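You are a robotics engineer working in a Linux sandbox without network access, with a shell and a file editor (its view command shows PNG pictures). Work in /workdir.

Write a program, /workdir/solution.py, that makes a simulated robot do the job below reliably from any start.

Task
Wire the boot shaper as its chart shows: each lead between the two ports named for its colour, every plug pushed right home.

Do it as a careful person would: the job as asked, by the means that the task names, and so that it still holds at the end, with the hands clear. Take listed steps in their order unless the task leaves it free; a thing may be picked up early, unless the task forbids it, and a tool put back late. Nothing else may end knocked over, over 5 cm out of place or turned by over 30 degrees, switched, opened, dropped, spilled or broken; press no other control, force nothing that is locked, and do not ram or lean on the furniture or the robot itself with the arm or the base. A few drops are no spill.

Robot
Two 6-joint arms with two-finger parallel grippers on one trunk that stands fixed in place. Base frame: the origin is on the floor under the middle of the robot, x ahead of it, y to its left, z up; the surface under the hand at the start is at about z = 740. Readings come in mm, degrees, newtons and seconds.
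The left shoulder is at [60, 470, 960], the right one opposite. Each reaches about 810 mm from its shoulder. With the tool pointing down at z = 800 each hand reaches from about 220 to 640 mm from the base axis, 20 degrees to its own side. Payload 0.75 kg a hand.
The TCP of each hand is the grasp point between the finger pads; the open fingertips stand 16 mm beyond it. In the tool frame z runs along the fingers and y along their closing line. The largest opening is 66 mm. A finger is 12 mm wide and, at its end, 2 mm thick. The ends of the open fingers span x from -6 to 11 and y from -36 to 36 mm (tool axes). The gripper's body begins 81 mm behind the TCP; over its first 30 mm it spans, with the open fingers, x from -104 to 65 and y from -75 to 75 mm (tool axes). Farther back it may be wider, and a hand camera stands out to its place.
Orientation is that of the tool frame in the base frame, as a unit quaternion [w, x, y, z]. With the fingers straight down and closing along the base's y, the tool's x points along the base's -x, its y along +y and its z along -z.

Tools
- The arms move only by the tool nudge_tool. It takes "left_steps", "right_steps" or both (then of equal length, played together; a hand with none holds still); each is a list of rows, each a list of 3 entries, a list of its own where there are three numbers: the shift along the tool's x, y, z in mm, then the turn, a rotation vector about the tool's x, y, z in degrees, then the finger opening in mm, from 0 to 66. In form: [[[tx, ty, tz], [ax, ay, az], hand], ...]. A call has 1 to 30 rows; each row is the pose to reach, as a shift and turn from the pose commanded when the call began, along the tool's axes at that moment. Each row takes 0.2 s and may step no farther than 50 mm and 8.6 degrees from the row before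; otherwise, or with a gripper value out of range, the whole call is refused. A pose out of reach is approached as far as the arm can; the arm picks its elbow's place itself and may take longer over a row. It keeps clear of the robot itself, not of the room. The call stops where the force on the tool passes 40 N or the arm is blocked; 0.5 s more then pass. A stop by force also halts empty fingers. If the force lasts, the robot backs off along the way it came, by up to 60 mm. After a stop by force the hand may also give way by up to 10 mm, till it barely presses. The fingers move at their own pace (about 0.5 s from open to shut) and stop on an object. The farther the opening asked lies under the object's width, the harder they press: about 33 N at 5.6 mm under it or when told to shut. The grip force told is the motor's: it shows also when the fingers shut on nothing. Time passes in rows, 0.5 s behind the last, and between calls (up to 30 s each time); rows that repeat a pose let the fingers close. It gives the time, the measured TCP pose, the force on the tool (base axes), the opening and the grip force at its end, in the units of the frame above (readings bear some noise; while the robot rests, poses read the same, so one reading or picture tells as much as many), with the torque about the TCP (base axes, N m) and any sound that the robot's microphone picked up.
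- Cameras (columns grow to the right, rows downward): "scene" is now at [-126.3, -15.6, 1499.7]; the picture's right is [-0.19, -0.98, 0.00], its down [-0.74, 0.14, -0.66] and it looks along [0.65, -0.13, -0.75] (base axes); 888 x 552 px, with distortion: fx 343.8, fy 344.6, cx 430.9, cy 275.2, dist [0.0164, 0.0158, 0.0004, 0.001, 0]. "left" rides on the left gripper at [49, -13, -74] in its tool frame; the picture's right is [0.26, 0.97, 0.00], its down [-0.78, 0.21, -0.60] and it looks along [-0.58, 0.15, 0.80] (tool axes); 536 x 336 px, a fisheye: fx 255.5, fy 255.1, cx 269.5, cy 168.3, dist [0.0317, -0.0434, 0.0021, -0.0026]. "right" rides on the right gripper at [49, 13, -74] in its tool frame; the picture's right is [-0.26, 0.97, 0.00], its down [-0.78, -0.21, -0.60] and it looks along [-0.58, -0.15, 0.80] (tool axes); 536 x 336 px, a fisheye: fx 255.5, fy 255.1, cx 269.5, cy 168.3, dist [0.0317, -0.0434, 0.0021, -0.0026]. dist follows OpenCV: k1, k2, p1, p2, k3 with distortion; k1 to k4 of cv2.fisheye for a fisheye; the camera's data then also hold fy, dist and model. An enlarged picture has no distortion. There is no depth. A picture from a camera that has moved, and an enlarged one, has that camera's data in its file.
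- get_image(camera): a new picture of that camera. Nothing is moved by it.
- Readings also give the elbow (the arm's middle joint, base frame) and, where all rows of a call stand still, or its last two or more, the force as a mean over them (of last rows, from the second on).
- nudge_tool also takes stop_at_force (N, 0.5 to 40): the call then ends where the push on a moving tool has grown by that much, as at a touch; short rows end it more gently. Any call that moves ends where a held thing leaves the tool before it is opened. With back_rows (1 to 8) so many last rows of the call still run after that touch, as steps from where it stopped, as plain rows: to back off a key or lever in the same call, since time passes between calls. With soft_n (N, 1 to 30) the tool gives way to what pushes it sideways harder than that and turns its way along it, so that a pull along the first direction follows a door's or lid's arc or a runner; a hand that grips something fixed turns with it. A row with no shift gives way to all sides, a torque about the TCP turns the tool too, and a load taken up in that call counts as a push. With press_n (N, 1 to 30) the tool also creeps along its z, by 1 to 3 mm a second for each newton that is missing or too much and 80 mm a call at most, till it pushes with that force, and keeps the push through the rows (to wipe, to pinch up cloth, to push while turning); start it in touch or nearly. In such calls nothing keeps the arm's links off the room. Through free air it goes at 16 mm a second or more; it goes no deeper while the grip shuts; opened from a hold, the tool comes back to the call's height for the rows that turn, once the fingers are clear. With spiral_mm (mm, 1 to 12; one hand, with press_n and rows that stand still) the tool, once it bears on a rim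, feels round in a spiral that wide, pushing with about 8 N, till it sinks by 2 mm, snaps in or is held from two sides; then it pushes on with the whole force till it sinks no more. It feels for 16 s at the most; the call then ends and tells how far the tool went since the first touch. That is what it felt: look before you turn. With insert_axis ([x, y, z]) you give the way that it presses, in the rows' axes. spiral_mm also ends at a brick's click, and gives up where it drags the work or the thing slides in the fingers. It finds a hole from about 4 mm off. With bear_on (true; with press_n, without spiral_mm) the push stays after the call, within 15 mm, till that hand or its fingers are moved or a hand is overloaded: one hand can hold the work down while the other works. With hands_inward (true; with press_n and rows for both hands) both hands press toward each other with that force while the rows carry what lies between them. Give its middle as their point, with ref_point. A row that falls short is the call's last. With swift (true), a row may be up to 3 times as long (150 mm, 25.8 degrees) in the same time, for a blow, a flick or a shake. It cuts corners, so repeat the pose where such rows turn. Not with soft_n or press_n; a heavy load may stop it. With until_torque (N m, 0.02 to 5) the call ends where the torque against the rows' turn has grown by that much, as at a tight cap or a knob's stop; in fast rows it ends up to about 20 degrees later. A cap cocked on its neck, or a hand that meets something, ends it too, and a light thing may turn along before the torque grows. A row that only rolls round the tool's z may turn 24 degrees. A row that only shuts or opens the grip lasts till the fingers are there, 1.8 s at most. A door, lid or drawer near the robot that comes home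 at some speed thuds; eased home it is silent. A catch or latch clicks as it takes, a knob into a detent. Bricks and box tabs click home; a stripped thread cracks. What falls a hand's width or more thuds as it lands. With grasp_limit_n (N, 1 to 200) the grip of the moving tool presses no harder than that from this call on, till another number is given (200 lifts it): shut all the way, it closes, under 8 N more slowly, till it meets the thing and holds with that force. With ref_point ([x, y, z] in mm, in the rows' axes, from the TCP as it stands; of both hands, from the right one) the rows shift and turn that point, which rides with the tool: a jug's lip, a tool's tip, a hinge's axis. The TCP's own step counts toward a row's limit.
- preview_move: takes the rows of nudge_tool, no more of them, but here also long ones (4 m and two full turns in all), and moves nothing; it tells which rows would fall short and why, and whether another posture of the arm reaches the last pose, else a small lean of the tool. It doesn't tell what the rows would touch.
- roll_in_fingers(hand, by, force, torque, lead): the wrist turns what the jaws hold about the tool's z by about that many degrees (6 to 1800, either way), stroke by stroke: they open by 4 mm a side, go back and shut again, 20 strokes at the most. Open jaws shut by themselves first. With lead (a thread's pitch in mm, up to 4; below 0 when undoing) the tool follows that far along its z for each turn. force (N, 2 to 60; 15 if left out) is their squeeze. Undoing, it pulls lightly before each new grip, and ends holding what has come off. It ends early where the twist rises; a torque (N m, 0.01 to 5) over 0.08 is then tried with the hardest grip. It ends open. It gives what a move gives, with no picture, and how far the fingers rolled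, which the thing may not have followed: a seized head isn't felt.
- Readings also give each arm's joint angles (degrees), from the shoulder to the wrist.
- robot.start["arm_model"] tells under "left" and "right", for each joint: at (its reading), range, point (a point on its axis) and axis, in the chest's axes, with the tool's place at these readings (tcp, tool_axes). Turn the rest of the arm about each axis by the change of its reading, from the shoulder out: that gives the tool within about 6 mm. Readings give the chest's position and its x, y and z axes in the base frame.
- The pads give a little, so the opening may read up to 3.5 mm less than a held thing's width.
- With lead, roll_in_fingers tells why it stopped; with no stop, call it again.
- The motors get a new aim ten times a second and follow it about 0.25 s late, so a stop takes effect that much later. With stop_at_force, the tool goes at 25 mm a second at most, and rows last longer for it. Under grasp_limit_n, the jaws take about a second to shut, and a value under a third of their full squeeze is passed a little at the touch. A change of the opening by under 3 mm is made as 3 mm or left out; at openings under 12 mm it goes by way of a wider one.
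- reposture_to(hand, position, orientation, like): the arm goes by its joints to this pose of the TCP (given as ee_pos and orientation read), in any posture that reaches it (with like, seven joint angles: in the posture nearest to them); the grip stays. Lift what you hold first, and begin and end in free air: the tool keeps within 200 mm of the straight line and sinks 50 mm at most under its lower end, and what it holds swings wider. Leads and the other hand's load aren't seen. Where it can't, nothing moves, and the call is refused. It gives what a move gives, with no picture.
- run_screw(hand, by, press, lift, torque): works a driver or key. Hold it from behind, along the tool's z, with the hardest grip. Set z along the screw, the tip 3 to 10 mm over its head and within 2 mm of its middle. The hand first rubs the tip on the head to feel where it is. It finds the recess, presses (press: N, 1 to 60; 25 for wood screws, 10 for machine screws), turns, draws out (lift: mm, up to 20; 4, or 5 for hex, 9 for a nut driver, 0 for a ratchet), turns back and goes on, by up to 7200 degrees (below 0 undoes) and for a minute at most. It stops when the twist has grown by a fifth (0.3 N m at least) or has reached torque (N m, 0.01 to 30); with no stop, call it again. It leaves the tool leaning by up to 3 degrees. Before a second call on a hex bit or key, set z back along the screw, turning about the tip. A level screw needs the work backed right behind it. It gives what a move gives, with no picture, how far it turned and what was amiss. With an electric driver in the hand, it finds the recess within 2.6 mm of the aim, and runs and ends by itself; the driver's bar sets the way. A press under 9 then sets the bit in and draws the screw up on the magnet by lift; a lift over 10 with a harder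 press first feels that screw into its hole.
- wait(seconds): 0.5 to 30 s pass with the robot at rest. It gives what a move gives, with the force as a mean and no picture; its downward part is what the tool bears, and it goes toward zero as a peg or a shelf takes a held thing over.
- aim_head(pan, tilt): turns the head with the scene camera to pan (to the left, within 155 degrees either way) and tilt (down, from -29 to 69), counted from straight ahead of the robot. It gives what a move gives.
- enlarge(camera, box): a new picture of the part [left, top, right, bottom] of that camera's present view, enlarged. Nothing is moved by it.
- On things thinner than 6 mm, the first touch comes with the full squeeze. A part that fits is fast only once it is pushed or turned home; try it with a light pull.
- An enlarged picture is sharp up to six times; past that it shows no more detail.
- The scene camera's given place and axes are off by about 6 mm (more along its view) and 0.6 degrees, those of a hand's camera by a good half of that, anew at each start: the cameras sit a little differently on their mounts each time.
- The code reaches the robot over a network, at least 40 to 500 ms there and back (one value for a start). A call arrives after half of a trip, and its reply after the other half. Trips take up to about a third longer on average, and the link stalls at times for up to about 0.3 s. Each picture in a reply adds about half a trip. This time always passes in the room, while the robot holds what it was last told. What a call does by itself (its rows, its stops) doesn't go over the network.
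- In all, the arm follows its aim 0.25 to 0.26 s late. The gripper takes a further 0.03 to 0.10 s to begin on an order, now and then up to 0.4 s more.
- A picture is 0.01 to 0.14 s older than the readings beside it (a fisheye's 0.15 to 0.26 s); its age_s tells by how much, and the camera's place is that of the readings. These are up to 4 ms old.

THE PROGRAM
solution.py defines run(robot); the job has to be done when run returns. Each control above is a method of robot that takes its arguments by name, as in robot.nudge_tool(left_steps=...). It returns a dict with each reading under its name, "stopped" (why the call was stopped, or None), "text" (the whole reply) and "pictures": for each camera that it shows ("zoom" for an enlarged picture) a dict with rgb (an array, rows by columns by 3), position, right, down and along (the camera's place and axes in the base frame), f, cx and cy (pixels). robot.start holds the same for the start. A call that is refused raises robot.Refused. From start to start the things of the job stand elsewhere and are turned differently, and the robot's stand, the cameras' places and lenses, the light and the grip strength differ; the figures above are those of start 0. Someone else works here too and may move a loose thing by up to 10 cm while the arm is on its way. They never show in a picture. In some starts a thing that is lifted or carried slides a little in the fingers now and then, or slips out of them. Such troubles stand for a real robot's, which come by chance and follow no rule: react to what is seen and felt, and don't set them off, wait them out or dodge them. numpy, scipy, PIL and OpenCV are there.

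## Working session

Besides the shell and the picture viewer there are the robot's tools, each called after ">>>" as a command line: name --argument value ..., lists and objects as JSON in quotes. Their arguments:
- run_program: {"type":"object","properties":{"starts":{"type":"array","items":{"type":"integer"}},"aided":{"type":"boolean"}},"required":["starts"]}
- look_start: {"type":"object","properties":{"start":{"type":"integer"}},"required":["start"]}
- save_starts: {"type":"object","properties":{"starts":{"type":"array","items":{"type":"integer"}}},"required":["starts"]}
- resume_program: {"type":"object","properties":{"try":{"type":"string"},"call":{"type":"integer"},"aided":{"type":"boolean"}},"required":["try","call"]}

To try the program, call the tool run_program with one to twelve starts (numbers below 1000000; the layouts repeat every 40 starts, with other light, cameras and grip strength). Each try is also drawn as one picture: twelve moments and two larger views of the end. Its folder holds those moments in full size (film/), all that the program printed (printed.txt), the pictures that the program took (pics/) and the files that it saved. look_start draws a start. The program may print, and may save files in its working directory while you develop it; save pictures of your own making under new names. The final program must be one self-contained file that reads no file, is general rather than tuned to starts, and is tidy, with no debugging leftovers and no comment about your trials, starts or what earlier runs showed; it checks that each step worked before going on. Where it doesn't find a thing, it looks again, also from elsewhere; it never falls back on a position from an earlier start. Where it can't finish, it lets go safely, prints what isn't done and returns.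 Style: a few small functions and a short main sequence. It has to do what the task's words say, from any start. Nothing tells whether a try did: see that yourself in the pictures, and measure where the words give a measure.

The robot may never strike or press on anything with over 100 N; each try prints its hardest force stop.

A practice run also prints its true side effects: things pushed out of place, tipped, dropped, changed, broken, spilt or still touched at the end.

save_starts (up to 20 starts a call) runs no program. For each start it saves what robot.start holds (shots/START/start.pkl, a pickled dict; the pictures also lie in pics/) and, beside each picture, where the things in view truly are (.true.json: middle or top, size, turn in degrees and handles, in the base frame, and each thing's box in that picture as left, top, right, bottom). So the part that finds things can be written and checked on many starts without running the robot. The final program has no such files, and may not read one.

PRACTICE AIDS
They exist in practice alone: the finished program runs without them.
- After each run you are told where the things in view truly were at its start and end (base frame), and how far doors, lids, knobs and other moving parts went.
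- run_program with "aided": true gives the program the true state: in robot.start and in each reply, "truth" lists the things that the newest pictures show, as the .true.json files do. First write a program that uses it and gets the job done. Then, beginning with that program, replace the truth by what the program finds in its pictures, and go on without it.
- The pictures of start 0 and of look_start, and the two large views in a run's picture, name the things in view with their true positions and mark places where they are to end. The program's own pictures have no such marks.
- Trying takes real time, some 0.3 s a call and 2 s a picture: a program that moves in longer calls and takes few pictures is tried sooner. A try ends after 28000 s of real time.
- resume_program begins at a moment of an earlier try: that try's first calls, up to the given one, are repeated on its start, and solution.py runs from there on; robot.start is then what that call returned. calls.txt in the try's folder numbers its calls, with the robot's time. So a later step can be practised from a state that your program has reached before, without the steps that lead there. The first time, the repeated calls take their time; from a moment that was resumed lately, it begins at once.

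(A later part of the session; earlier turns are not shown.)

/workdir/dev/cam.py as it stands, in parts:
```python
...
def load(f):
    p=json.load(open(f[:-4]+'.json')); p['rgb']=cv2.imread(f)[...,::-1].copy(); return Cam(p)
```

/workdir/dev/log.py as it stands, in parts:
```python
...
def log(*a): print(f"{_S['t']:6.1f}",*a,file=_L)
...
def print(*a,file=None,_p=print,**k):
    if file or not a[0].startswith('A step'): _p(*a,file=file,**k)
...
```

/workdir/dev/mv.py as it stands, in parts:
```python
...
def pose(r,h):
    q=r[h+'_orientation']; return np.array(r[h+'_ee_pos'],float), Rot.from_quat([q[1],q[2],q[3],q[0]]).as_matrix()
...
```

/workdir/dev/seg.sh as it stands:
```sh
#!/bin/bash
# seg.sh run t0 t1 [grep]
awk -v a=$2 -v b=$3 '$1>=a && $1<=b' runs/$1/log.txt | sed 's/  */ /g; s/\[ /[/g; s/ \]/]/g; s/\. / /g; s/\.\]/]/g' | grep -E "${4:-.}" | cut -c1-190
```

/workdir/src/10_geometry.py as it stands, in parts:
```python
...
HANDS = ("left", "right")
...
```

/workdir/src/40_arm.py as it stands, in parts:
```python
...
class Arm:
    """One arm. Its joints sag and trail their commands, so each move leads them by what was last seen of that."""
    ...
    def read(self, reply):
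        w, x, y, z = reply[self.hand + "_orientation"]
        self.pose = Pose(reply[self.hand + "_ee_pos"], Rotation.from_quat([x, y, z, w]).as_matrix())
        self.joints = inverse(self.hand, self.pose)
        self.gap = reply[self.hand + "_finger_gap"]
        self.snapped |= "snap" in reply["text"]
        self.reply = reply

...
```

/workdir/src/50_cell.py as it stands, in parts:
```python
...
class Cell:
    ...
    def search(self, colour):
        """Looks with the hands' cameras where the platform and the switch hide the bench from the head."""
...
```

>>> run_program --starts '[0,5,7,12,18,22,31,36]' --aided true

```text
start 0: the program ran to its end; ended at 1987 s after 913 calls; force stops 30, the hardest at 42 N; side effects: none; picture: runs/023_start0/film.png
truly, at the start (base frame, mm): red lead middle [444.0, 217.0, 743.0]; red plug middle [387.0, 353.0, 747.0], turned -83.0 degrees; red plug middle [464.0, 67.0, 747.0], turned -72.0 degrees; green lead middle [460.0, -212.0, 744.0]; green plug middle [462.0, -58.0, 746.0], turned 117.0 degrees; green plug middle [376.0, -324.0, 746.0], turned 0.0 degrees; black lead middle [305.0, 131.0, 743.0]; black plug middle [258.0, 273.0, 746.0], turned -17.0 degrees; black plug middle [251.0, -7.0, 746.0], turned -166.0 degrees; yellow lead middle [329.0, -356.0, 743.0]; yellow plug middle [244.0, -239.0, 746.0], turned 1.0 degrees; yellow plug middle [326.0, -506.0, 746.0], turned -146.0 degrees; blue lead middle [455.0, -315.0, 743.0]; blue plug middle [379.0, -193.0, 747.0], turned -38.0 degrees; blue plug middle [485.0, -470.0, 747.0], turned -82.0 degrees
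truly, at the end (base frame, mm): red lead middle [567.0, 157.0, 851.0]; red plug middle [529.0, 240.0, 789.0], turned -1.0 degrees; red plug middle [532.0, 62.0, 789.0], turned 177.0 degrees; green lead middle [521.0, 61.0, 821.0]; green plug middle [529.0, 184.0, 797.0], turned -172.0 degrees; green plug middle [532.0, 6.0, 797.0], turned -175.0 degrees; black lead middle [439.0, -75.0, 852.0]; black plug middle [547.0, -29.0, 797.0], turned -10.0 degrees; black plug middle [344.0, -50.0, 798.0], turned 93.0 degrees; yellow lead middle [481.0, -220.0, 784.0]; yellow plug middle [339.0, -207.0, 750.0], turned -4.0 degrees; yellow plug middle [529.0, -284.0, 797.0], turned -180.0 degrees; blue lead middle [564.0, -235.0, 847.0]; blue plug middle [532.0, -162.0, 789.0], turned -1.0 degrees; blue plug middle [529.0, -340.0, 789.0], turned 175.0 degrees; pressure stud middle [267.0, 631.0, 758.0], turned -90.0 degrees
truly, parts that move: spares box lid flap turns from 90 (shut) to 0 (open) degrees: 0 at the start, 0 to 0 on the way, 0 at the end
Not done: the yellow lead is not home in PROBE R.

start 5: the program ran to its end; ended at 2624 s after 1431 calls; force stops 20, the hardest at 41 N; side effects: none; picture: runs/023_start5/film.png
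truly, at the start (base frame, mm): red lead middle [425.0, 297.0, 744.0]; red plug middle [458.0, 447.0, 747.0], turned -154.0 degrees; red plug middle [481.0, 152.0, 747.0], turned -9.0 degrees; green lead middle [359.0, -86.0, 743.0]; green plug middle [283.0, 40.0, 746.0], turned -1.0 degrees; green plug middle [345.0, -233.0, 746.0], turned -159.0 degrees; black lead middle [351.0, 402.0, 743.0]; black plug middle [298.0, 541.0, 746.0], turned -14.0 degrees; black plug middle [303.0, 261.0, 746.0], turned -164.0 degrees; yellow lead middle [295.0, -87.0, 743.0]; yellow plug middle [228.0, 44.0, 746.0], turned -6.0 degrees; yellow plug middle [270.0, -233.0, 746.0], turned -162.0 degrees; blue lead middle [455.0, -132.0, 745.0]; blue plug middle [431.0, 19.0, 747.0], turned 162.0 degrees; blue plug middle [451.0, -277.0, 747.0], turned -79.0 degrees
truly, at the end (base frame, mm): red lead middle [519.0, 299.0, 817.0]; red plug middle [529.0, 390.0, 789.0], turned 20.0 degrees; red plug middle [532.0, 212.0, 789.0], turned 175.0 degrees; green lead middle [518.0, 146.0, 805.0]; green plug middle [570.0, 114.0, 792.0], turned -145.0 degrees; green plug middle [532.0, 156.0, 797.0], turned -180.0 degrees; black lead middle [465.0, 125.0, 823.0]; black plug middle [532.0, 100.0, 798.0], turned 6.0 degrees; black plug middle [344.0, 100.0, 797.0], turned -87.0 degrees; yellow lead middle [557.0, -37.0, 874.0]; yellow plug middle [532.0, 44.0, 797.0], turned 27.0 degrees; yellow plug middle [529.0, -134.0, 797.0], turned 178.0 degrees; blue lead middle [553.0, -88.0, 861.0]; blue plug middle [532.0, -12.0, 789.0], turned 15.0 degrees; blue plug middle [529.0, -190.0, 789.0], turned 179.0 degrees; spares box lid flap middle [422.0, -577.0, 741.0], turned to 0.0 degrees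 (shut 90.0, open 0.0)
truly, parts that move: spares box lid flap turns from 90 (shut) to 0 (open) degrees: 0 at the start, 0 to 0 on the way, 0 at the end
Not done: the green lead is not home in LEFT FORM PROBE.

start 7: the program ran to its end; ended at 1220 s after 622 calls; force stops 0; side effects: none; picture: runs/023_start7/film.png
truly, at the start (base frame, mm): red lead middle [508.0, 384.0, 750.0]; red plug middle [562.0, 528.0, 747.0], turned -125.0 degrees; red plug middle [456.0, 252.0, 747.0], turned -117.0 degrees; green lead middle [402.0, -144.0, 744.0]; green plug middle [373.0, 1.0, 746.0], turned -166.0 degrees; green plug middle [339.0, -277.0, 746.0], turned 179.0 degrees; black lead middle [436.0, 282.0, 743.0]; black plug middle [330.0, 386.0, 746.0], turned 12.0 degrees; black plug middle [451.0, 134.0, 746.0], turned -142.0 degrees; yellow lead middle [382.0, -217.0, 743.0]; yellow plug middle [304.0, -92.0, 746.0], turned 171.0 degrees; yellow plug middle [369.0, -364.0, 746.0], turned -164.0 degrees; blue lead middle [522.0, -74.0, 743.0]; blue plug middle [511.0, 86.0, 747.0], turned -93.0 degrees; blue plug middle [525.0, -210.0, 747.0], turned -106.0 degrees
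truly, at the end (base frame, mm): red lead middle [583.0, 299.0, 858.0]; red plug middle [579.0, 390.0, 789.0], turned 11.0 degrees; red plug middle [582.0, 212.0, 789.0], turned -179.0 degrees; green lead middle [560.0, 222.0, 824.0]; green plug middle [582.0, 156.0, 797.0], turned -3.0 degrees; green plug middle [579.0, 334.0, 797.0], turned -168.0 degrees; black lead middle [480.0, 75.0, 829.0]; black plug middle [582.0, 100.0, 797.0], turned -6.0 degrees; black plug middle [394.0, 100.0, 797.0], turned 96.0 degrees; yellow lead middle [596.0, -45.0, 881.0]; yellow plug middle [582.0, 44.0, 797.0], turned -18.0 degrees; yellow plug middle [579.0, -134.0, 797.0], turned 178.0 degrees; blue lead middle [590.0, -114.0, 844.0]; blue plug middle [582.0, -12.0, 789.0], turned -27.0 degrees; blue plug middle [579.0, -190.0, 789.0], turned -92.0 degrees; spares box lid flap middle [472.0, -577.0, 741.0], turned to 0.0 degrees (shut 90.0, open 0.0)
truly, parts that move: spares box lid flap turns from 90 (shut) to 0 (open) degrees: 0 at the start, 0 to 0 on the way, 0 at the end

start 12: the program ran to its end; ended at 1978 s after 897 calls; force stops 14, the hardest at 41 N; side effects: none; picture: runs/023_start12/film.png
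truly, at the start (base frame, mm): red lead middle [406.0, 380.0, 748.0]; red plug middle [440.0, 531.0, 747.0], turned -111.0 degrees; red plug middle [355.0, 248.0, 747.0], turned -107.0 degrees; green lead middle [399.0, -111.0, 744.0]; green plug middle [429.0, 43.0, 746.0], turned 98.0 degrees; green plug middle [313.0, -212.0, 746.0], turned 39.0 degrees; black lead middle [270.0, 370.0, 743.0]; black plug middle [239.0, 516.0, 746.0], turned -23.0 degrees; black plug middle [201.0, 239.0, 746.0], turned -173.0 degrees; yellow lead middle [258.0, -152.0, 743.0]; yellow plug middle [206.0, -14.0, 746.0], turned -9.0 degrees; yellow plug middle [216.0, -293.0, 746.0], turned -172.0 degrees; blue lead middle [409.0, -201.0, 743.0]; blue plug middle [423.0, -64.0, 747.0], turned -106.0 degrees; blue plug middle [387.0, -358.0, 747.0], turned -120.0 degrees
truly, at the end (base frame, mm): red lead middle [511.0, 299.0, 854.0]; red plug middle [479.0, 390.0, 789.0], turned 31.0 degrees; red plug middle [482.0, 212.0, 789.0], turned -179.0 degrees; green lead middle [448.0, 60.0, 828.0]; green plug middle [482.0, 155.0, 797.0], turned 88.0 degrees; green plug middle [405.0, 101.0, 777.0], turned 23.0 degrees; black lead middle [411.0, 108.0, 807.0]; black plug middle [482.0, 100.0, 797.0], turned -4.0 degrees; black plug middle [294.0, 100.0, 797.0], turned -85.0 degrees; yellow lead middle [529.0, -44.0, 844.0]; yellow plug middle [482.0, 44.0, 799.0], turned -38.0 degrees; yellow plug middle [479.0, -134.0, 797.0], turned -178.0 degrees; blue lead middle [470.0, -66.0, 847.0]; blue plug middle [482.0, -13.0, 802.0], turned -51.0 degrees; blue plug middle [479.0, -190.0, 789.0], turned -173.0 degrees; spares box lid flap middle [372.0, -577.0, 741.0], turned to 0.0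 degrees (shut 90.0, open 0.0)
truly, parts that move: spares box lid flap turns from 90 (shut) to 0 (open) degrees: 0 at the start, 0 to 0 on the way, 0 at the end; spares box left lid wing turns from 90 (shut) to 0 (open) degrees: 0 at the start, 0 to 0 on the way, 0 at the end; spares box lid turns from 90 (shut) to 0 (open) degrees: 0 at the start, 0 to 0 on the way, 0 at the end
Not done: the blue lead is not home in HEAT R.
Not done: the yellow lead is not home in PROBE R.
Not done: the green lead is not home in LEFT FORM PROBE.

start 18: the program ran to its end; ended at 1612 s after 828 calls; force stops 23, the hardest at 43 N; side effects: none; picture: runs/023_start18/film.png
truly, at the start (base frame, mm): red lead middle [476.0, 376.0, 756.0]; red plug middle [472.0, 542.0, 747.0], turned 147.0 degrees; red plug middle [469.0, 246.0, 747.0], turned 158.0 degrees; green lead middle [340.0, -225.0, 743.0]; green plug middle [304.0, -81.0, 746.0], turned 57.0 degrees; green plug middle [282.0, -360.0, 746.0], turned -178.0 degrees; black lead middle [413.0, 392.0, 743.0]; black plug middle [402.0, 540.0, 746.0], turned -31.0 degrees; black plug middle [327.0, 270.0, 746.0], turned 180.0 degrees; yellow lead middle [297.0, -153.0, 746.0]; yellow plug middle [258.0, -9.0, 746.0], turned 91.0 degrees; yellow plug middle [247.0, -289.0, 746.0], turned -103.0 degrees; blue lead middle [460.0, -244.0, 749.0]; blue plug middle [400.0, -117.0, 747.0], turned 40.0 degrees; blue plug middle [478.0, -403.0, 747.0], turned 132.0 degrees
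truly, at the end (base frame, mm): red lead middle [460.0, 121.0, 806.0]; red plug middle [532.0, 162.0, 789.0], turned -3.0 degrees; red plug middle [333.0, 147.0, 747.0], turned 135.0 degrees; green lead middle [527.0, 174.0, 852.0]; green plug middle [532.0, 106.0, 800.0], turned -3.0 degrees; green plug middle [529.0, 284.0, 797.0], turned -171.0 degrees; black lead middle [453.0, 83.0, 817.0]; black plug middle [532.0, 50.0, 797.0], turned 0.0 degrees; black plug middle [344.0, 50.0, 797.0], turned -73.0 degrees; yellow lead middle [517.0, -119.0, 820.0]; yellow plug middle [529.0, -184.0, 797.0], turned -2.0 degrees; yellow plug middle [532.0, -6.0, 797.0], turned -164.0 degrees; blue lead middle [538.0, -169.0, 824.0]; blue plug middle [529.0, -240.0, 789.0], turned 2.0 degrees; blue plug middle [532.0, -62.0, 794.0], turned -86.0 degrees; spares box lid flap middle [422.0, -627.0, 741.0], turned to 0.0 degrees (shut 90.0, open 0.0)
truly, parts that move: spares box lid flap turns from 90 (shut) to 0 (open) degrees: 0 at the start, 0 to 0 on the way, 0 at the end
Not done: the red lead is not home in LEFT FORM HEAT.
Not done: the blue lead is not home in HEAT R.
Not done: the green lead is not home in PROBE L.

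start 22: the program ran to its end; ended at 1824 s after 960 calls; force stops 8, the hardest at 40 N; side effects: none; picture: runs/023_start22/film.png
truly, at the start (base frame, mm): red lead middle [463.0, 193.0, 743.0]; red plug middle [399.0, 336.0, 747.0], turned -58.0 degrees; red plug middle [425.0, 41.0, 747.0], turned -117.0 degrees; green lead middle [433.0, -361.0, 743.0]; green plug middle [483.0, -224.0, 746.0], turned 151.0 degrees; green plug middle [468.0, -504.0, 746.0], turned 11.0 degrees; black lead middle [327.0, 158.0, 743.0]; black plug middle [274.0, 298.0, 746.0], turned -14.0 degrees; black plug middle [279.0, 18.0, 746.0], turned -164.0 degrees; yellow lead middle [461.0, -220.0, 743.0]; yellow plug middle [461.0, -72.0, 746.0], turned -30.0 degrees; yellow plug middle [372.0, -337.0, 746.0], turned 167.0 degrees; blue lead middle [485.0, -295.0, 748.0]; blue plug middle [525.0, -146.0, 747.0], turned -139.0 degrees; blue plug middle [529.0, -442.0, 747.0], turned -15.0 degrees
truly, at the end (base frame, mm): red lead middle [628.0, 146.0, 856.0]; red plug middle [579.0, 240.0, 789.0], turned -5.0 degrees; red plug middle [582.0, 62.0, 795.0], turned 167.0 degrees; green lead middle [541.0, 106.0, 829.0]; green plug middle [579.0, 184.0, 797.0], turned -1.0 degrees; green plug middle [582.0, 6.0, 797.0], turned -153.0 degrees; black lead middle [483.0, -53.0, 861.0]; black plug middle [582.0, -50.0, 797.0], turned -166.0 degrees; black plug middle [394.0, -50.0, 797.0], turned 90.0 degrees; yellow lead middle [621.0, -196.0, 863.0]; yellow plug middle [582.0, -106.0, 797.0], turned 2.0 degrees; yellow plug middle [579.0, -284.0, 797.0], turned 174.0 degrees; blue lead middle [582.0, -244.0, 822.0]; blue plug middle [582.0, -162.0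, 789.0], turned 1.0 degrees; blue plug middle [579.0, -340.0, 789.0], turned 169.0 degrees; pressure stud middle [317.0, 631.0, 758.0], turned -90.0 degrees
truly, parts that move: spares box lid flap turns from 90 (shut) to 0 (open) degrees: 0 at the start, 0 to 0 on the way, 0 at the end
Not done: the red lead is not home in HEAT L.

start 31: the program ran to its end; ended at 1519 s after 852 calls; force stops 11, the hardest at 44 N; side effects: none; picture: runs/023_start31/film.png
truly, at the start (base frame, mm): red lead middle [470.0, 303.0, 743.0]; red plug middle [408.0, 439.0, 747.0], turned -68.0 degrees; red plug middle [440.0, 144.0, 747.0], turned -93.0 degrees; green lead middle [426.0, -226.0, 743.0]; green plug middle [402.0, -80.0, 746.0], turned -20.0 degrees; green plug middle [358.0, -357.0, 746.0], turned 176.0 degrees; black lead middle [336.0, 296.0, 743.0]; black plug middle [245.0, 414.0, 746.0], turned 2.0 degrees; black plug middle [331.0, 147.0, 746.0], turned -147.0 degrees; yellow lead middle [307.0, -283.0, 743.0]; yellow plug middle [268.0, -140.0, 746.0], turned -18.0 degrees; yellow plug middle [253.0, -420.0, 746.0], turned -174.0 degrees; blue lead middle [476.0, -320.0, 783.0]; blue plug middle [480.0, -173.0, 747.0], turned 28.0 degrees; blue plug middle [512.0, -467.0, 747.0], turned 161.0 degrees
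truly, at the end (base frame, mm): red lead middle [548.0, 148.0, 868.0]; red plug middle [532.0, 62.0, 789.0], turned -2.0 degrees; red plug middle [529.0, 240.0, 789.0], turned 176.0 degrees; green lead middle [525.0, 67.0, 812.0]; green plug middle [529.0, 183.0, 797.0], turned 177.0 degrees; green plug middle [532.0, 6.0, 797.0], turned -164.0 degrees; black lead middle [437.0, -43.0, 836.0]; black plug middle [344.0, -50.0, 797.0], turned -93.0 degrees; black plug middle [532.0, -50.0, 797.0], turned -177.0 degrees; yellow lead middle [501.0, -57.0, 808.0]; yellow plug middle [487.0, -94.0, 748.0], turned -168.0 degrees; yellow plug middle [532.0, -106.0, 797.0], turned -92.0 degrees; blue lead middle [544.0, -154.0, 818.0]; blue plug middle [511.0, -231.0, 753.0], turned -87.0 degrees; blue plug middle [532.0, -162.0, 789.0], turned -179.0 degrees; pressure stud middle [267.0, 631.0, 758.0], turned -90.0 degrees
truly, parts that move: spares box lid flap turns from 90 (shut) to 0 (open) degrees: 0 at the start, 0 to 0 on the way, 0 at the end
Not done: the yellow lead is not home in RIGHT FORM PROBE.

start 36: the program ran to its end; ended at 1 s after 3 calls; force stops 0; side effects: none; picture: runs/023_start36/film.png
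truly, at the start (base frame, mm): red lead middle [403.0, 311.0, 743.0]; red plug middle [427.0, 473.0, 747.0], turned -90.0 degrees; red plug middle [322.0, 196.0, 747.0], turned -156.0 degrees; green lead middle [305.0, -242.0, 743.0]; green plug middle [259.0, -101.0, 746.0], turned -14.0 degrees; green plug middle [258.0, -381.0, 746.0], turned -172.0 degrees; black lead middle [275.0, 312.0, 743.0]; black plug middle [196.0, 438.0, 746.0], turned -3.0 degrees; black plug middle [257.0, 165.0, 746.0], turned -152.0 degrees; yellow lead middle [265.0, -249.0, 743.0]; yellow plug middle [215.0, -110.0, 746.0], turned -13.0 degrees; yellow plug middle [222.0, -389.0, 746.0], turned -169.0 degrees; blue lead middle [412.0, -292.0, 743.0]; blue plug middle [414.0, -132.0, 747.0], turned -105.0 degrees; blue plug middle [328.0, -415.0, 747.0], turned -122.0 degrees
truly, at the end (base frame, mm): red lead middle [403.0, 311.0, 743.0]; red plug middle [427.0, 473.0, 747.0], turned -90.0 degrees; red plug middle [322.0, 196.0, 747.0], turned -156.0 degrees; green lead middle [305.0, -242.0, 743.0]; green plug middle [259.0, -101.0, 746.0], turned -14.0 degrees; green plug middle [258.0, -381.0, 746.0], turned -172.0 degrees; black lead middle [275.0, 312.0, 743.0]; black plug middle [196.0, 438.0, 746.0], turned -3.0 degrees; black plug middle [257.0, 165.0, 746.0], turned -152.0 degrees; yellow lead middle [265.0, -249.0, 743.0]; yellow plug middle [215.0, -110.0, 746.0], turned -13.0 degrees; yellow plug middle [222.0, -389.0, 746.0], turned -169.0 degrees; blue lead middle [412.0, -292.0, 743.0]; blue plug middle [414.0, -132.0, 747.0], turned -105.0 degrees; blue plug middle [328.0, -415.0, 747.0], turned -122.0 degrees
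Not done: the red lead is not home in LEFT FORM HEAT.
Not done: the red lead is not home in HEAT L.
Not done: the blue lead is not home in RIGHT FORM HEAT.
Not done: the blue lead is not home in HEAT R.
Not done: the yellow lead is not home in RIGHT FORM PROBE.
Not done: the yellow lead is not home in PROBE R.
Not done: the green lead is not home in LEFT FORM PROBE.
Not done: the green lead is not home in PROBE L.
Not done: the black lead is not home in START SWITCH OUT.
Not done: the black lead is not home in START.
```

```bash
cd /workdir; cat runs/023_start36/log.txt | head -5; for s in 0 5 7 12 18 22 31; do python dev/sum.py runs/023_start$s | awk 'NR==1 || ($0 !~ /no way to take/ )' | cut -c1-170 | head -14; done
```

```text
   0.0 END real 1
== runs/023_start0 9/10 D14 P! P12! R P12 D12 ?! ?! ?! ?! ?! ?! D13 D13 D12 P! D29!* P! D19!* T! P! D11 D12 T! P! P! D19!* P! D!* P! R P! P! P!* P! D11 P! | 1986.4 END re
   106 v018 red L (482,73 y-102) t90/0 c45 -> (384,64 y-117) HEAT L !! the plug got away between the fingers
   158 v022 red L (398,75 y-144) t72/0 c0 -> (315,122 y-153) HEAT L e1 p2 !! the plug slipped out of the fingers
   715 v103 yel R (374,-217 y162) t90/0 c0 -> (317,-170 y151) PROBE R !! the plug got away between the fingers
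   760 v107 yel R (351,-177 y144) t55/0 c13 -> PROBE R [40N] [40N] [40N] [40N] [40N] [40N] e2 p9 !! the plug did not go home in PROBE R
   875 v130 yel R (366,-177 y156) t72/0 c0 -> (317,-170 y151) PROBE R !! the plug got away between the fingers
   919 v134 yel R (347,-177 y156) t55/0 c22 -> PROBE R [40N] [40N] [40N] [40N] [40N] [40N] e1 p9 !! the plug did not go home in PROBE R
   1022 v153 yel R CABLE (404,-199 y162) t90/0 c0 -> (349,-244 y162) !! the fingers closed to 0.0 mm
   1052 v156 yel search R (380,-181 y-168) t90/0 c0 -> (315,-164 y151) PROBE R !! it is not where it was seen
   1228 v181 yel R CABLE (405,-202 y165) t90/180 c0 -> (409,-272 y165) !! the fingers closed to 0.0 mm
   1264 v184 yel R (366,-199 y174) t90/0 c22 -> (314,-165 y151) PROBE R !! the plug does not lie flat in the fingers
   1317 v188 yel R (338,-166 y162) t72/0 c0 -> (292,-194 y160) PROBE R !! the plug got away between the fingers
   1360 v192 yel R (336,-202 y168) t55/0 c26 -> PROBE R [40N] [40N] [40N] [40N] e1 p9 !! the plug did not go home in PROBE R
   1462 v210 yel R (348,-199 y168) t72/0 c0 -> (292,-194 y160) PROBE R !! the plug got away between the fingers
== runs/023_start5 9/10 D12 T D12 D12 D12 D23 P! D12 P! D19!* P! P!* P! P!* P! D11 P11 P! P! P! P! P! P! P! P! P!* P! P! P! P!* P! P! P!* P!* P! P! P! P!* D!* T! D20!* D!
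   356 v065 yel R (382,-64 y150) t90/0 c0 -> (292,-49 y160) PROBE R !! the plug got away between the fingers
   453 v080 gre L (283,39 y108) t72/0 c13 -> (424,11 y-4) PROBE L !! the plug got away between the fingers
   500 v084 gre L (417,57 y54) t55/0 c22 -> PROBE L [40N] [40N] [40N] [40N] [40N] e1 p9 !! the plug did not go home in PROBE L
   580 v102 gre L (477,5 y-108) t90/0 c45 -> (424,72 y-98) PROBE L !! the plug got away between the fingers
   625 v106 gre L (422,74 y-150) t90/0 c0 -> (424,72 y-89) PROBE L [40N] !! the left arm was held up: stopped in row 6 (left hand): the 
   700 v114 gre L (436,76 y-144) t90/0 c13 -> (424,103 y-91) PROBE L !! the plug slipped out of the fingers
   778 v125 gre L (441,114 y-150) t90/0 c0 -> (380,223 y-118) PROBE L [40N] !! the left arm was held up: stopped in row 4 (left hand): the  [thud]
   851 v133 gre L (542,160 y-168) t90/0 c0 -> (358,402 y112) LEFTF PROBE !! it is not where it was seen
   998 v158 gre L (435,210 y168) t90/0 c13 -> (314,253 y158) LEFTF PROBE !! the plug got away between the fingers
   1035 v162 gre L (395,218 y168) t90/0 c0 -> (314,253 y158) LEFTF PROBE !! the plug got away between the fingers
   1073 v166 gre L (399,223 y168) t72/0 c13 -> (314,254 y158) LEFTF PROBE !! the plug got away between the fingers
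   1110 v170 gre L (390,219 y168) t90/0 c26 -> (314,254 y158) LEFTF PROBE !! the plug got away between the fingers
   1148 v174 gre L (393,221 y168) t90/0 c26 -> (314,254 y158) LEFTF PROBE !! the plug got away between the fingers
== runs/023_start7 10/10 D13 P! P! P! D13 P! P14 P14 P11 D! P! P11 D11 R P! P! D11 D11 P! P! P21 | 1220.4 END real 1709
   91 v017 red L (462,241 y-156) t72/0 c0 -> (364,270 y-152) HEAT L !! the plug got away between the fingers
   131 v021 red L (392,281 y-174) t72/0 c0 -> (342,304 y-161) HEAT L !! the plug got away between the fingers
   170 v025 red L (379,311 y180) t72/0 c0 -> (343,308 y-161) HEAT L !! the plug got away between the fingers
   274 v041 blu R (529,-213 y-90) t72/0 c45 -> (459,-292 y-99) RIGHTF HEAT !! the fingers closed to 0.0 mm
   584 v088 gre L (450,22 y-138) t55/0 c26 -> LEFTF PROBE !! the fingers closed to 0.0 mm
   615 v091 gre L (449,24 y-138) t72/0 c22 -> (370,253 y157) LEFTF PROBE !! the plug got away between the fingers
   836 v120 yel L (413,-33 y144) t90/0 c49 -> (414,17 y-115) PROBE R !! the plug got away between the fingers
   881 v124 yel L (410,25 y-174) t72/0 c22 -> (436,-13 y-113) PROBE R !! out of the left arm's reach
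   1042 v150 bla L (488,110 y-168) t90/0 c0 -> (458,288 y96) START SWITCH OUT !! the plug does not lie flat in the fingers
   1092 v154 bla L (458,308 y168) t72/0 c0 -> (414,288 y119) START SWITCH OUT !! the plug does not lie flat in the fingers
== runs/023_start12 7/10 D13 P19!* P14 T! D60! D11 P19!* ?! ?! ?! T! D32 P! D11 D12 P12! R! R! ?! ?! ?! P! D12 P! P! P! P! P! ?! ?! ?! ?! ?! ?! ?! ?! ?! ?! ?! ?! ?! ?! ?!
   94 v015 red L (381,254 y-150) t90/0 c0 -> (336,222 y-115) HEAT L [40N] [40N] [40N] [40N] [40N] [40N] e1 p9 !! the plug did not go home in HEAT L
   309 v048 yel search R CABLE (277,-109 y145) t90/0 c0 -> (362,-155 y145)
   357 v052 yel R (245,-276 y-126) t55/0 c13 -> RIGHTF PROBE e6 p0 !! the plug did not go home in RIGHT FORM PROBE
   532 v085 yel R (356,-21 y162) t90/0 c0 -> (292,-18 y133) PROBE R [40N] [40N] [40N] [40N] [40N] [40N] [40N] [40N] e1 p9 !! the right arm was held up: stopped in row 3 (
   736 v116 bla search search search search L CABLE (275,317 y-153) t90/0 c0 -> (349,308 y-153)
   900 v138 bla L (313,159 y138) t90/0 c22 -> (314,252 y124) START SWITCH OUT !! the plug does not lie flat in the fingers
   1080 v163 blu R (419,-67 y84) t90/0 c0 -> (336,-18 y115) HEAT R e1 p2 !! the plug slipped out of the fingers
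   1173 v174 blu R (496,-12 y-180) t72/180 c0 -> (358,-47 y156) !! it is not where it was seen
   1200 v176 blu L (496,-12 y-180) t55/180 c13 -> (358,-47 y81) !! the fingers closed to 12.0 mm
   1327 v190 gre L (408,48 y132) t90/0 c26 -> (336,-48 y-110) PROBE L !! the plug got away between the fingers
   1444 v205 gre L (461,-81 y-144) t72/0 c71 -> (358,-47 y-107) LEFTF PROBE !! the fingers closed to 0.0 mm
   1480 v208 gre L (455,-86 y-138) t72/0 c71 -> (358,-47 y-106) LEFTF PROBE !! the fingers closed to 18.9 mm
   1517 v211 gre L (453,-86 y-132) t72/0 c71 -> (358,-46 y-107) LEFTF PROBE !! the fingers closed to 0.0 mm
== runs/023_start18 7/10 D13 ?! ?! ?! ?! ?! ?! D12 P19!* R! R! R! ?! ?! D11 P! D11 R P19!* D21 P! P! ?! ?! D11 D19!* P! D12 P! ?! ?! P! P! P! P! P! P! ?! ?! ?! ?! ?! ?! ?
   162 v032 blu R (520,-351 y-132) t90/0 c49 -> (356,-397 y-122) HEAT R [40N] [40N] [40N] [40N] [40N] [40N] [40N] [40N] e1 p9 !! the right arm was held up: stopped in row
   259 v051 blu R (542,-66 y180) t55/180 c0 -> (405,-130 y138) !! it is not where it was seen
   284 v053 blu R (543,-66 y180) t72/180 c13 -> (383,-100 y136) !! it is not where it was seen
   311 v055 blu R (543,-66 y180) t72/180 c22 -> (383,-100 y136) !! it is not where it was seen
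   433 v075 yel R (367,-256 y-162) t90/0 c0 -> (294,-249 y-165) PROBE R !! the plug got away between the fingers
   563 v092 gre L (340,-41 y78) t90/0 c0 -> (404,200 y93) PROBE L [40N] [40N] [40N] [40N] [40N] [40N] [40N] [40N] e1 p9 !! the left arm was held up: stopped in row 3 (lef
   736 v123 gre L (544,107 y-168) t90/0 c22 -> (338,172 y-150) PROBE L !! it is not where it was seen
   754 v125 gre L (544,108 y-174) t90/0 c22 -> (338,172 y-150) PROBE L !! it is not where it was seen
   874 v145 bla L (350,211 y120) t55/0 c0 -> START SWITCH OUT [40N] [40N] [40N] [40N] [40N] [40N] [40N] e1 p9 !! the plug did not go home in START SWITCH OUT
   963 v166 bla L (359,199 y120) t90/0 c0 -> (382,232 y115) START SWITCH OUT !! the plug does not lie flat in the fingers
   1070 v182 red L (445,31 y-156) t90/0 c36 -> (293,175 y178) LEFTF HEAT !! the plug got away between the fingers
   1148 v192 red L (358,140 y150) t90/0 c13 -> (293,176 y178) LEFTF HEAT !! the plug got away between the fingers
   1186 v196 red L (356,140 y150) t90/0 c22 -> (293,176 y178) LEFTF HEAT !! the plug got away between the fingers
== runs/023_start22 9/10 D14 D19!* R! R! ?! ?! ?! D12 P! P12 D33 T R P12 D12 D32 D11 D! P! D! R P19!* D! ?! ?! ?! ?! ?! ?! ?! D! T! D20!* D11 ?! ?! ?! ?! ?! ?! ?! ?! ?! ?
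   84 v016 red L (470,80 y-120) t55/0 c26 -> HEAT L [40N] [40N] [40N] e1 p9 !! the left arm was held up: stopped in row 3 (left hand): the 
   177 v035 red L (597,65 y-180) t55/180 c0 -> (434,131 y-143) !! it is not where it was seen
   202 v037 red L (597,65 y-180) t55/180 c26 -> (434,131 y-143) !! it is not where it was seen
   363 v061 blu R (524,-107 y120) t90/0 c45 -> (431,-172 y117) HEAT R !! the plug got away between the fingers
   915 v155 bla R (410,113 y78) t55/0 c49 -> START !! the fingers closed to 0.0 mm
   945 v158 bla R (428,84 y84) t72/0 c71 -> (429,-292 y-82) START !! the fingers closed to 0.0 mm
   977 v161 bla R (440,83 y78) t55/0 c49 -> START !! the fingers closed to 0.0 mm
   1046 v167 bla R (318,40 y108) t90/0 c22 -> (320,-292 y-107) START [40N] [40N] [40N] [40N] e1 p9 !! the plug did not go home in START
   1168 v186 bla R (355,-258 y-150) t55/0 c0 -> START !! the plug does not lie flat in the fingers
   1311 v209 bla R (357,-257 y-144) t55/0 c13 -> START !! the fingers closed to 0.0 mm
   1340 v212 bla search search search search R CABLE (379,-244 y-142) t90/0 c0 -> (380,-174 y-142)
   1406 v219 bla R (362,-189 y-138) t55/0 c13 -> START [40N] e2 p0 !! the right arm was held up: stopped in row 5 (right hand): th
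== runs/023_start31 9/10 D13 D12 D15 T! T! T! T! T! T! D60! D11 R D! D29!* D11 P! T P10!* D!* D12 P! D11 P! D! D19!* P12 R D23 R! ?! ?! ?! ?! ?! ?! ?! ?! ?! ?! ?! ?! ?! ?
   211 v042 blu R CABLE (484,-210 y48) t90/180 c0 -> (423,-270 y48) !! it is not where it was seen
   228 v044 blu R CABLE (477,-219 y54) t90/0 c13 -> (416,-279 y54) !! it is not where it was seen
   251 v046 blu R CABLE (478,-218 y54) t90/180 c13 -> (416,-278 y54) !! it is not where it was seen
   268 v048 blu R CABLE (470,-238 y86) t72/180 c0 -> (408,-299 y86) !! it is not where it was seen
   287 v050 blu R CABLE (470,-238 y86) t90/0 c13 -> (408,-298 y86) !! it is not where it was seen
   308 v052 blu R CABLE (487,-208 y46) t72/0 c0 -> (425,-268 y46) !! it is not where it was seen
   332 v054 yel R (268,-147 y84) t55/0 c26 -> RIGHTF PROBE e6 p0 !! the plug did not go home in RIGHT FORM PROBE
   530 v098 gre L (314,32 y-168) t55/0 c0 -> LEFTF PROBE !! the fingers closed to 0.0 mm
   559 v101 gre L (315,29 y-168) t55/0 c26 -> LEFTF PROBE [40N] [40N] [40N] [40N] [40N] [40N] e2 p9 !! the plug did not go home in LEFT FORM PROBE
   702 v132 yel R (482,-107 y-84) t90/0 c45 -> (407,-234 y-98) RIGHTF PROBE !! the fingers closed to 0.0 mm
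   768 v138 yel R (336,-123 y-138) t90/0 c22 -> (407,-173 y-12) RIGHTF PROBE [40N] [40N] [40N] e1 p0 !! the right arm was held up: stopped in row 4 (right hand): th
   866 v151 yel R (502,-144 y12) t55/0 c0 -> RIGHTF PROBE [40N] !! the right arm was held up: stopped in row 6 (right hand): th
   1006 v173 yel R (475,-97 y-102) t90/0 c22 -> (317,-170 y-164) RIGHTF PROBE !! the fingers closed to 0.0 mm
```

```bash
cd /workdir && cat runs/023_start36/calls.txt; cat > dev/ins.sh <<'EOF'
#!/bin/bash
# ins.sh run t0 t1 : compact insertion log
dev/seg.sh $1 $2 $3 "look|push|ENTERED|!|RECOVER|INSERTED|move" | sed -E 's/ disc d \[[^]]*\]//; s/stopped in row ([0-9]+) \((left|right) hand\):/r\1/; s/passed its limit at//; s/held //; s/ g [0-9.]+$//' | cut -c1-125
EOF
chmod +x dev/ins.sh; dev/ins.sh 023_start22 112 170; echo; dev/ins.sh 023_start18 905 950
```

```text
 113.9 look v022 [-9.2 -1 1.6] [0 6 2] [100 91 94] 100 tip [-4 8.6] gap 42.8 lean [-1 0] tz [(832, 1)]
 115.8 look v023 [-9.6 -1.2 1] [0 7 2] [84 91 100] 100 tip [3 -0.9] gap 32.9 lean [-2 0] tz [(822, 0)]
 117.3 look v024 [-9.6 -1.1 1.5] [0 7 2] [100 95 100] 100 tip [-1.1 0.4] gap 29.9 lean [0 0] tz [(819, 2)]
 122.5 push [0 0 -6] err [0.4 0.1 -1.5] F [8.0, -5.3, -5.0]
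 122.5 look v025 [-9.4 -1.1 1.9] [0 10 1] [89 96 95] 100 tip [2.4 -0.1] gap 20.5 lean [-4 0] tz [(810, 2)]
 122.5 ENTERED True az -10 q [-44 50 69 54 30 -75]
 126.4 push [0 0 -12] err [0.9 0.3 3.1] F [5.9, -5.8, -2.0]
 126.4 look v026 [-9.3 -0.8 1.7] [0 10 1] [100 91 95] 100 tip [3 -0.2] gap 11.5 lean [-4 0] tz [(801, 1)]
 130.5 push [-1 0 -20] err [0.9 -0 3.2] F [-7.6, 9.9, -0.6]
 130.5 look v027 [-9.7 -1 1.7] [0 10 1] [95 100 95] 100 tip [3.3 -0.2] gap 10.3 lean [-4 0] tz [(799, 1)]
 135.0 push [-1 -1 -25] err [0.9 0.4 -0.2] F [0.4, 2.1, -2.1]
 135.0 look v028 [-9.5 -1 1.4] [1 11 1] [98 100 95] 98 tip [3.5 0.1] gap 6.1 lean [-4 0] tz [(795, 1)]
 139.9 push [-1 -1 -29] err [1.1 0.5 4.3] F [-6.9, 8.3, 2.1]
 139.9 look v029 [-9.5 -0.7 1.6] [1 10 1] [100 100 95] 98 tip [3.4 -0.1] gap 6.1 lean [-4 0] tz [(795, 1)]
 142.6 ! r10 F  40 N 
 142.6 push [-1 -1 -32] err [1.1 0.5 4.7] F [-5.3, 4.8, 1.4]
 142.6 look v030 [-9.5 -1 1.3] [1 10 1] [97 100 91] 98 tip [3.3 -0.2] gap 6.0 lean [-4 0] tz [(795, 1)]
 147.3 push [4 -1 -32] err [1.1 0.6 4.9] F [5.0, -4.1, -5.0]
 147.3 look v031 [-9.7 -0.9 1.3] [1 10 0] [98 86 95] 98 tip [3.4 -0.1] gap 6.1 lean [-4 0] tz [(795, 1)]
 152.6 push [-6 -1 -32] err [1 0.5 4.9] F [3.1, 0.9, -6.0]
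 152.6 look v032 [-9.6 -1 1.3] [1 10 0] [97 100 90] 98 tip [3.3 -0] gap 6.1 lean [-3 0] tz [(795, 1)]
 157.9 push [-1 4 -32] err [1.2 0.3 5.2] F [4.2, -2.8, -6.1]
 157.9 look v033 [-9.8 -0.9 1.4] [1 10 0] [100 100 99] 98 tip [3.5 -0.1] gap 6.6 lean [-3 0] tz [(796, 1)]
 162.8 push [-1 -6 -32] err [1.1 0.5 4.2] F [9.7, -9.7, -6.3]
 162.8 look v034 [-9.5 -1.1 1.6] [1 10 0] [83 57 100] 98 tip [3.4 -0] gap 6.0 lean [-4 0] tz [(795, 1)]
 164.5 ! r4 F  40 N 
 164.5 move 9 [579.5 71.8 802] err [-0.8 -0.8 -44] rot [0.3 -2.8 -0.5] sag [-0.2 -1.7 0 0.1 0 -0.2] touch
 164.5 RECOVER Trouble('the plug did not go home in HEAT L')
 166.4 ! r3 F  40 N 
 169.9 move 5 [539.9 78.7 851.2] err [0.3 -2 12.3] rot [-0.5 -0.9 0.1] sag [-0.2 -1.7 0 0.1 0 -0.2] touch

 905.8 look v152 [-1.5 -0.4 -7.6] [2 -2 1] [97 91 90] 100 tip [-1.4 -1.3] gap 17.2 lean [0 0] tz [(814, 1)]
 907.4 look v153 [-1.1 -0.3 -7.6] [2 -2 1] [95 96 89] 100 tip [0.7 -2.1] gap 18.0 lean [0 0] tz [(815, 0)]
 909.0 look v154 [-1.1 -0.2 -7.5] [3 -2 1] [95 97 90] 100 tip [-0.9 -1.6] gap 18.9 lean [0 0] tz [(816, 0)]
 910.6 look v155 [-1.1 -0.4 -7.5] [3 -2 1] [94 97 90] 100 tip [-0.2 0.3] gap 15.3 lean [0 0] tz [(812, 1)]
 915.4 push [0 0 -6] err [0.3 0.6 -0.7] F [-2.9, 1.3, -3.5]
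 915.4 look v156 [-1.7 -0.6 -7.5] [3 0 1] [97 100 89] 100 tip [0.3 -0.5] gap 5.8 lean [0 2] tz [(803, 2)]
 915.4 ENTERED True az -75 q [-45 30 123 -140 37 161]
 918.8 push [0 0 -12] err [0.1 0.1 1.2] F [-3.0, 1.3, -2.0]
 918.8 look v157 [-1.6 -0.6 -7.6] [3 1 1] [97 92 90] 100 tip [0.5 -1] gap 4.3 lean [-1 3] tz [(801, 2)]
 922.6 push [0 -1 -20] err [-0.4 1.4 -2.7] F [1.1, -0.8, -2.8]
 922.6 look v158 [-5.3 0.1 -6] [3 4 0] [84 0 74] 98 tip [-0.7 0.8] gap 2.2 lean [-2 5] tz [(801, 2)]
 924.9 ! r7 F  40 N 
 924.9 push [0 -1 -25] err [-0.3 1.2 3.5] F [-0.8, 0.4, 1.7]
 924.9 look v159 [-7.5 -0.4 -9.4] [3 1 0] [100 100 90] 98 tip [0.5 -0.7] gap 4.4 lean [-2 2] tz [(801, 1)]
 926.9 ! r6 F  40 N 
 926.9 push [1 -1 -29] err [-0.2 0.9 4.1] F [0.1, 1.1, 2.4]
 926.9 look v160 [-7.5 -0.5 -9.5] [3 0 -1] [100 93 90] 97 tip [0.6 -0.9] gap 4.5 lean [-2 1] tz [(801, 1)]
 929.1 ! r7 F  40 N 
 929.1 push [1 -1 -32] err [-0.1 0.5 4.8] F [-1.3, 0.3, 1.5]
 929.1 look v161 [-7.8 -0.5 -9.7] [4 -1 0] [100 100 90] 98 tip [0.8 -1.4] gap 4.4 lean [-1 1] tz [(801, 1)]
 931.3 ! r7 F  40 N 
 931.3 push [6 -1 -32] err [-0 0.5 4.8] F [-0.3, 1.5, 2.0]
 931.3 look v162 [-7.7 -0.6 -9.5] [4 -1 0] [100 100 90] 97 tip [0.7 -1.3] gap 4.4 lean [-1 1] tz [(801, 1)]
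 933.6 ! r7 F  40 N 
 933.6 push [-4 -1 -32] err [-0 0.4 4.7] F [-1.4, 2.2, 2.6]
 933.6 look v163 [-7.8 -0.5 -9.6] [4 -2 0] [100 100 90] 98 tip [0.7 -1.2] gap 4.4 lean [-1 0] tz [(801, 1)]
 935.8 ! r7 F  40 N 
 935.8 push [1 4 -32] err [0.1 0.4 4.9] F [-0.8, 1.4, 2.8]
 935.8 look v164 [-7.7 -0.5 -9.6] [4 -2 0] [100 100 90] 97 tip [0.7 -1.3] gap 4.4 lean [-1 0] tz [(801, 2)]
 938.1 ! r7 F  40 N 
 938.1 push [1 -6 -32] err [0.2 0.4 4.8] F [-2.0, 2.5, 4.0]
 938.1 look v165 [-7.8 -0.4 -9.7] [4 -2 0] [100 100 90] 98 tip [0.7 -1.3] gap 4.4 lean [-1 0] tz [(801, 2)]
 940.6 move 6 [349.9 67.5 847.4] err [1.7 -1.2 8.7] rot [-1.1 -1 -0.2] sag [0.1 -1.1 -0.3 0.1 0.1 -0.2] touch
 940.6 RECOVER Trouble('the plug did not go home in START SWITCH OUT')cat: runs/023_start36/calls.txt: No such file or directory
```

```bash
cd /workdir && cat > dev/pushes.py <<'EOF'
import sys,re
# one line per insertion: held at entry, held at end, gaps after each push
for d in sys.argv[1:]:
    cur=None
    for l in open(d+'/log.txt'):
        p=l.split()
        if len(p)<2: continue
        if p[1]=='PLAN': cur=None; plan=l
        if p[1]=='SURVEY': col=p[3]
        if p[1]=='look':
            v=[[float(x) for x in m.split()] for m in re.findall(r'\[([-\d. ]+)\]',l)]; g=float(re.search(r'gap (\S+)',l).group(1)); tz=re.search(r'tz \[\((\d+)',l)
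            last=(v[0],v[1],g,int(tz.group(1)) if tz else 0,p[2],v[5])
            if cur is not None: cur.append(last)
        if p[1]=='ENTERED' and p[2]=='True': cur=[last]; t=p[0]; az=p[4]
        if p[1] in('INSERTED','RECOVER') and cur:
            if p[1]=='RECOVER' or len(cur)>4 or '-a' in sys.argv:
                a,b=cur[0],cur[-1]
                print(d[-2:],t,a[4],col[:3],'az',az,'OK' if p[1]=='INSERTED' else '--','held',a[0][0],a[0][2],int(a[1][1]),'->',b[0][0],b[0][2],int(b[1][1]),'lean',a[5],'x',[round(c[0][0]) for c in cur[1:6]],'tz',[c[3]%100 for c in cur[:7]])
            cur=None
EOF
python dev/pushes.py runs/023_start{0,5,7,12,18,22,31}
python - <<'EOF'
import pickle,glob,numpy as np
src=''.join(open(f).read() for f in sorted(glob.glob('/workdir/src/[1-8]*')))
exec(src)
s=pickle.load(open('/workdir/shots/36/start.pkl','rb'))
class R: start=s
for h in HANDS:
    a=Arm(R,h); print(h,a.pose.p,a.joints,s[h+'_joint angles'])
EOF
```

```text
t0 70.5 v013 red az 0 OK held -2.1 -3.5 4 -> -3.2 -3.6 3 lean [-5.0, 1.0] x [-2, -2, -3, -3] tz [10, 2, 96, 93, 89]
t0 223.2 v031 red az -5 -- held -4.4 7.3 11 -> -4.3 7.7 8 lean [-1.0, 0.0] x [-4] tz [19, 18]
t0 816.4 v120 yel az 0 -- held 3.2 -5.4 -3 -> -8.0 -4.9 -3 lean [1.0, 0.0] x [3, 0, -7, -7, -8] tz [4, 3, 0, 0, 0, 0, 0]
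t0 963.8 v143 yel az 0 -- held 2.1 -8.7 8 -> -9.6 -6.0 11 lean [4.0, -1.0] x [2, -2, -9, -10, -10] tz [3, 1, 1, 0, 0, 0, 0]
t0 1399.9 v200 yel az 0 -- held 2.6 -1.3 25 -> -8.2 2.1 28 lean [-5.0, 1.0] x [2, 2, 0, -3, -6] tz [4, 1, 1, 0, 0, 99, 99]
t5 537.8 v092 gre az 0 -- held -5.2 -8.3 -1 -> -7.9 -9.1 1 lean [0.0, 0.0] x [-5, -8, -8, -8, -8] tz [3, 2, 0, 0, 0, 0, 0]
t5 2267.0 v328 gre az 0 -- held 5.2 4.7 -20 -> -4.1 5.1 -55 lean [0.0, 2.0] x [5, 3, 2, 0, -2] tz [5, 5, 5, 5, 5, 4, 6]
t5 2377.0 v346 gre az 0 -- held -4.2 6.8 9 -> -3.0 6.2 2 lean [2.0, 0.0] x [-4, -3, -3, -3, -3] tz [97, 97, 97, 97, 97, 97, 97]
t7 371.5 v056 blu az -25 OK held 4.4 -3.1 3 -> 3.2 -2.8 4 lean [-2.0, 1.0] x [4, 4, 4, 3] tz [8, 1, 95, 91, 89]
t7 472.9 v072 blu az 0 OK held 14.4 2.4 11 -> 13.1 2.5 12 lean [-3.0, -1.0] x [14, 14, 14, 13] tz [8, 2, 1, 95, 89]
12 159.8 v024 red az 0 -- held -8.5 -5.7 2 -> -8.3 -6.1 3 lean [-3.0, 1.0] x [-8, -9, -8, -8, -9] tz [9, 0, 94, 93, 93, 93, 93]
12 277.3 v043 red az 5 OK held -3.3 2.4 16 -> -4.0 3.8 18 lean [-4.0, 0.0] x [-3, -3, -3, -4] tz [9, 2, 0, 96, 89]
12 597.9 v095 yel az 50 -- held -2.5 13.2 25 -> -2.2 14.7 32 lean [-3.0, -2.0] x [-2, -2, -2, -2, -2] tz [3, 2, 99, 99, 99, 99, 99]
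12 1149.7 v172 blu az 0 -- held 1.2 -13.1 2 -> 0.5 -13.4 1 lean [-4.0, 0.0] x [0] tz [8, 2]
18 217.1 v041 blu az 0 -- held -7.4 0.2 7 -> -7.2 0.5 7 lean [-1.0, 0.0] x [-7, -7, -7, -7, -7] tz [9, 92, 92, 92, 92, 92, 92]
18 629.5 v101 gre az 0 -- held -4.5 7.4 -19 -> -7.1 7.3 -19 lean [-2.0, -1.0] x [-4, -7, -8, -7, -7] tz [3, 1, 0, 99, 99, 99, 99]
18 915.4 v156 bla az -75 -- held -1.7 -7.5 0 -> -7.8 -9.7 -2 lean [0.0, 2.0] x [-2, -5, -8, -8, -8] tz [3, 1, 1, 1, 1, 1, 1]
22 54.2 v011 red az 0 OK held -1.1 -4.3 3 -> -1.9 -4.0 4 lean [-4.0, 1.0] x [-2, -1, -1, -2] tz [9, 2, 99, 93, 89]
22 122.5 v025 red az -10 -- held -9.4 1.9 10 -> -9.5 1.6 10 lean [-4.0, 0.0] x [-9, -10, -10, -10, -10] tz [10, 1, 99, 95, 95, 95, 95]
22 1109.8 v176 bla az 10 -- held -4.3 6.0 -5 -> -10.0 8.2 4 lean [1.0, 0.0] x [-6, -9, -10, -10, -10] tz [14, 14, 14, 14, 14, 14, 14]
31 178.2 v036 blu az -10 OK held 2.2 -1.7 2 -> -2.3 -2.2 2 lean [-2.0, 0.0] x [2, 2, 2, 1, -2] tz [8, 0, 99, 96, 91, 89]
31 602.1 v112 gre az 0 -- held -0.5 -7.3 -8 -> -6.2 -9.7 -13 lean [0.0, 1.0] x [-1, -6, -6, -6, -6] tz [3, 1, 2, 2, 2, 2, 2]
31 1197.9 v202 bla az 0 -- held -0.5 -9.7 1 -> -6.0 -9.8 0 lean [0.0, 0.0] x [0, -4, -6, -6, -6] tz [3, 2, 1, 2, 2, 2, 2]
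left [ 322.1  147.6 1052.1] [-5.08585811e+01  1.14466616e+01  7.67057486e+01 -6.55818932e-02
  9.24924891e+01 -5.07464729e+01] [50.8, 11.4, 0.0, 76.8, 0.1, 92.4, 50.7]
right [ 264.7 -118.7 1093. ] [5.97667642e+01 1.04282257e+01 7.02641667e+01 8.64951224e-03
 9.99757235e+01 5.97682129e+01] [59.8, 10.4, 0.0, 70.3, 0.0, 99.9, 59.7]
```

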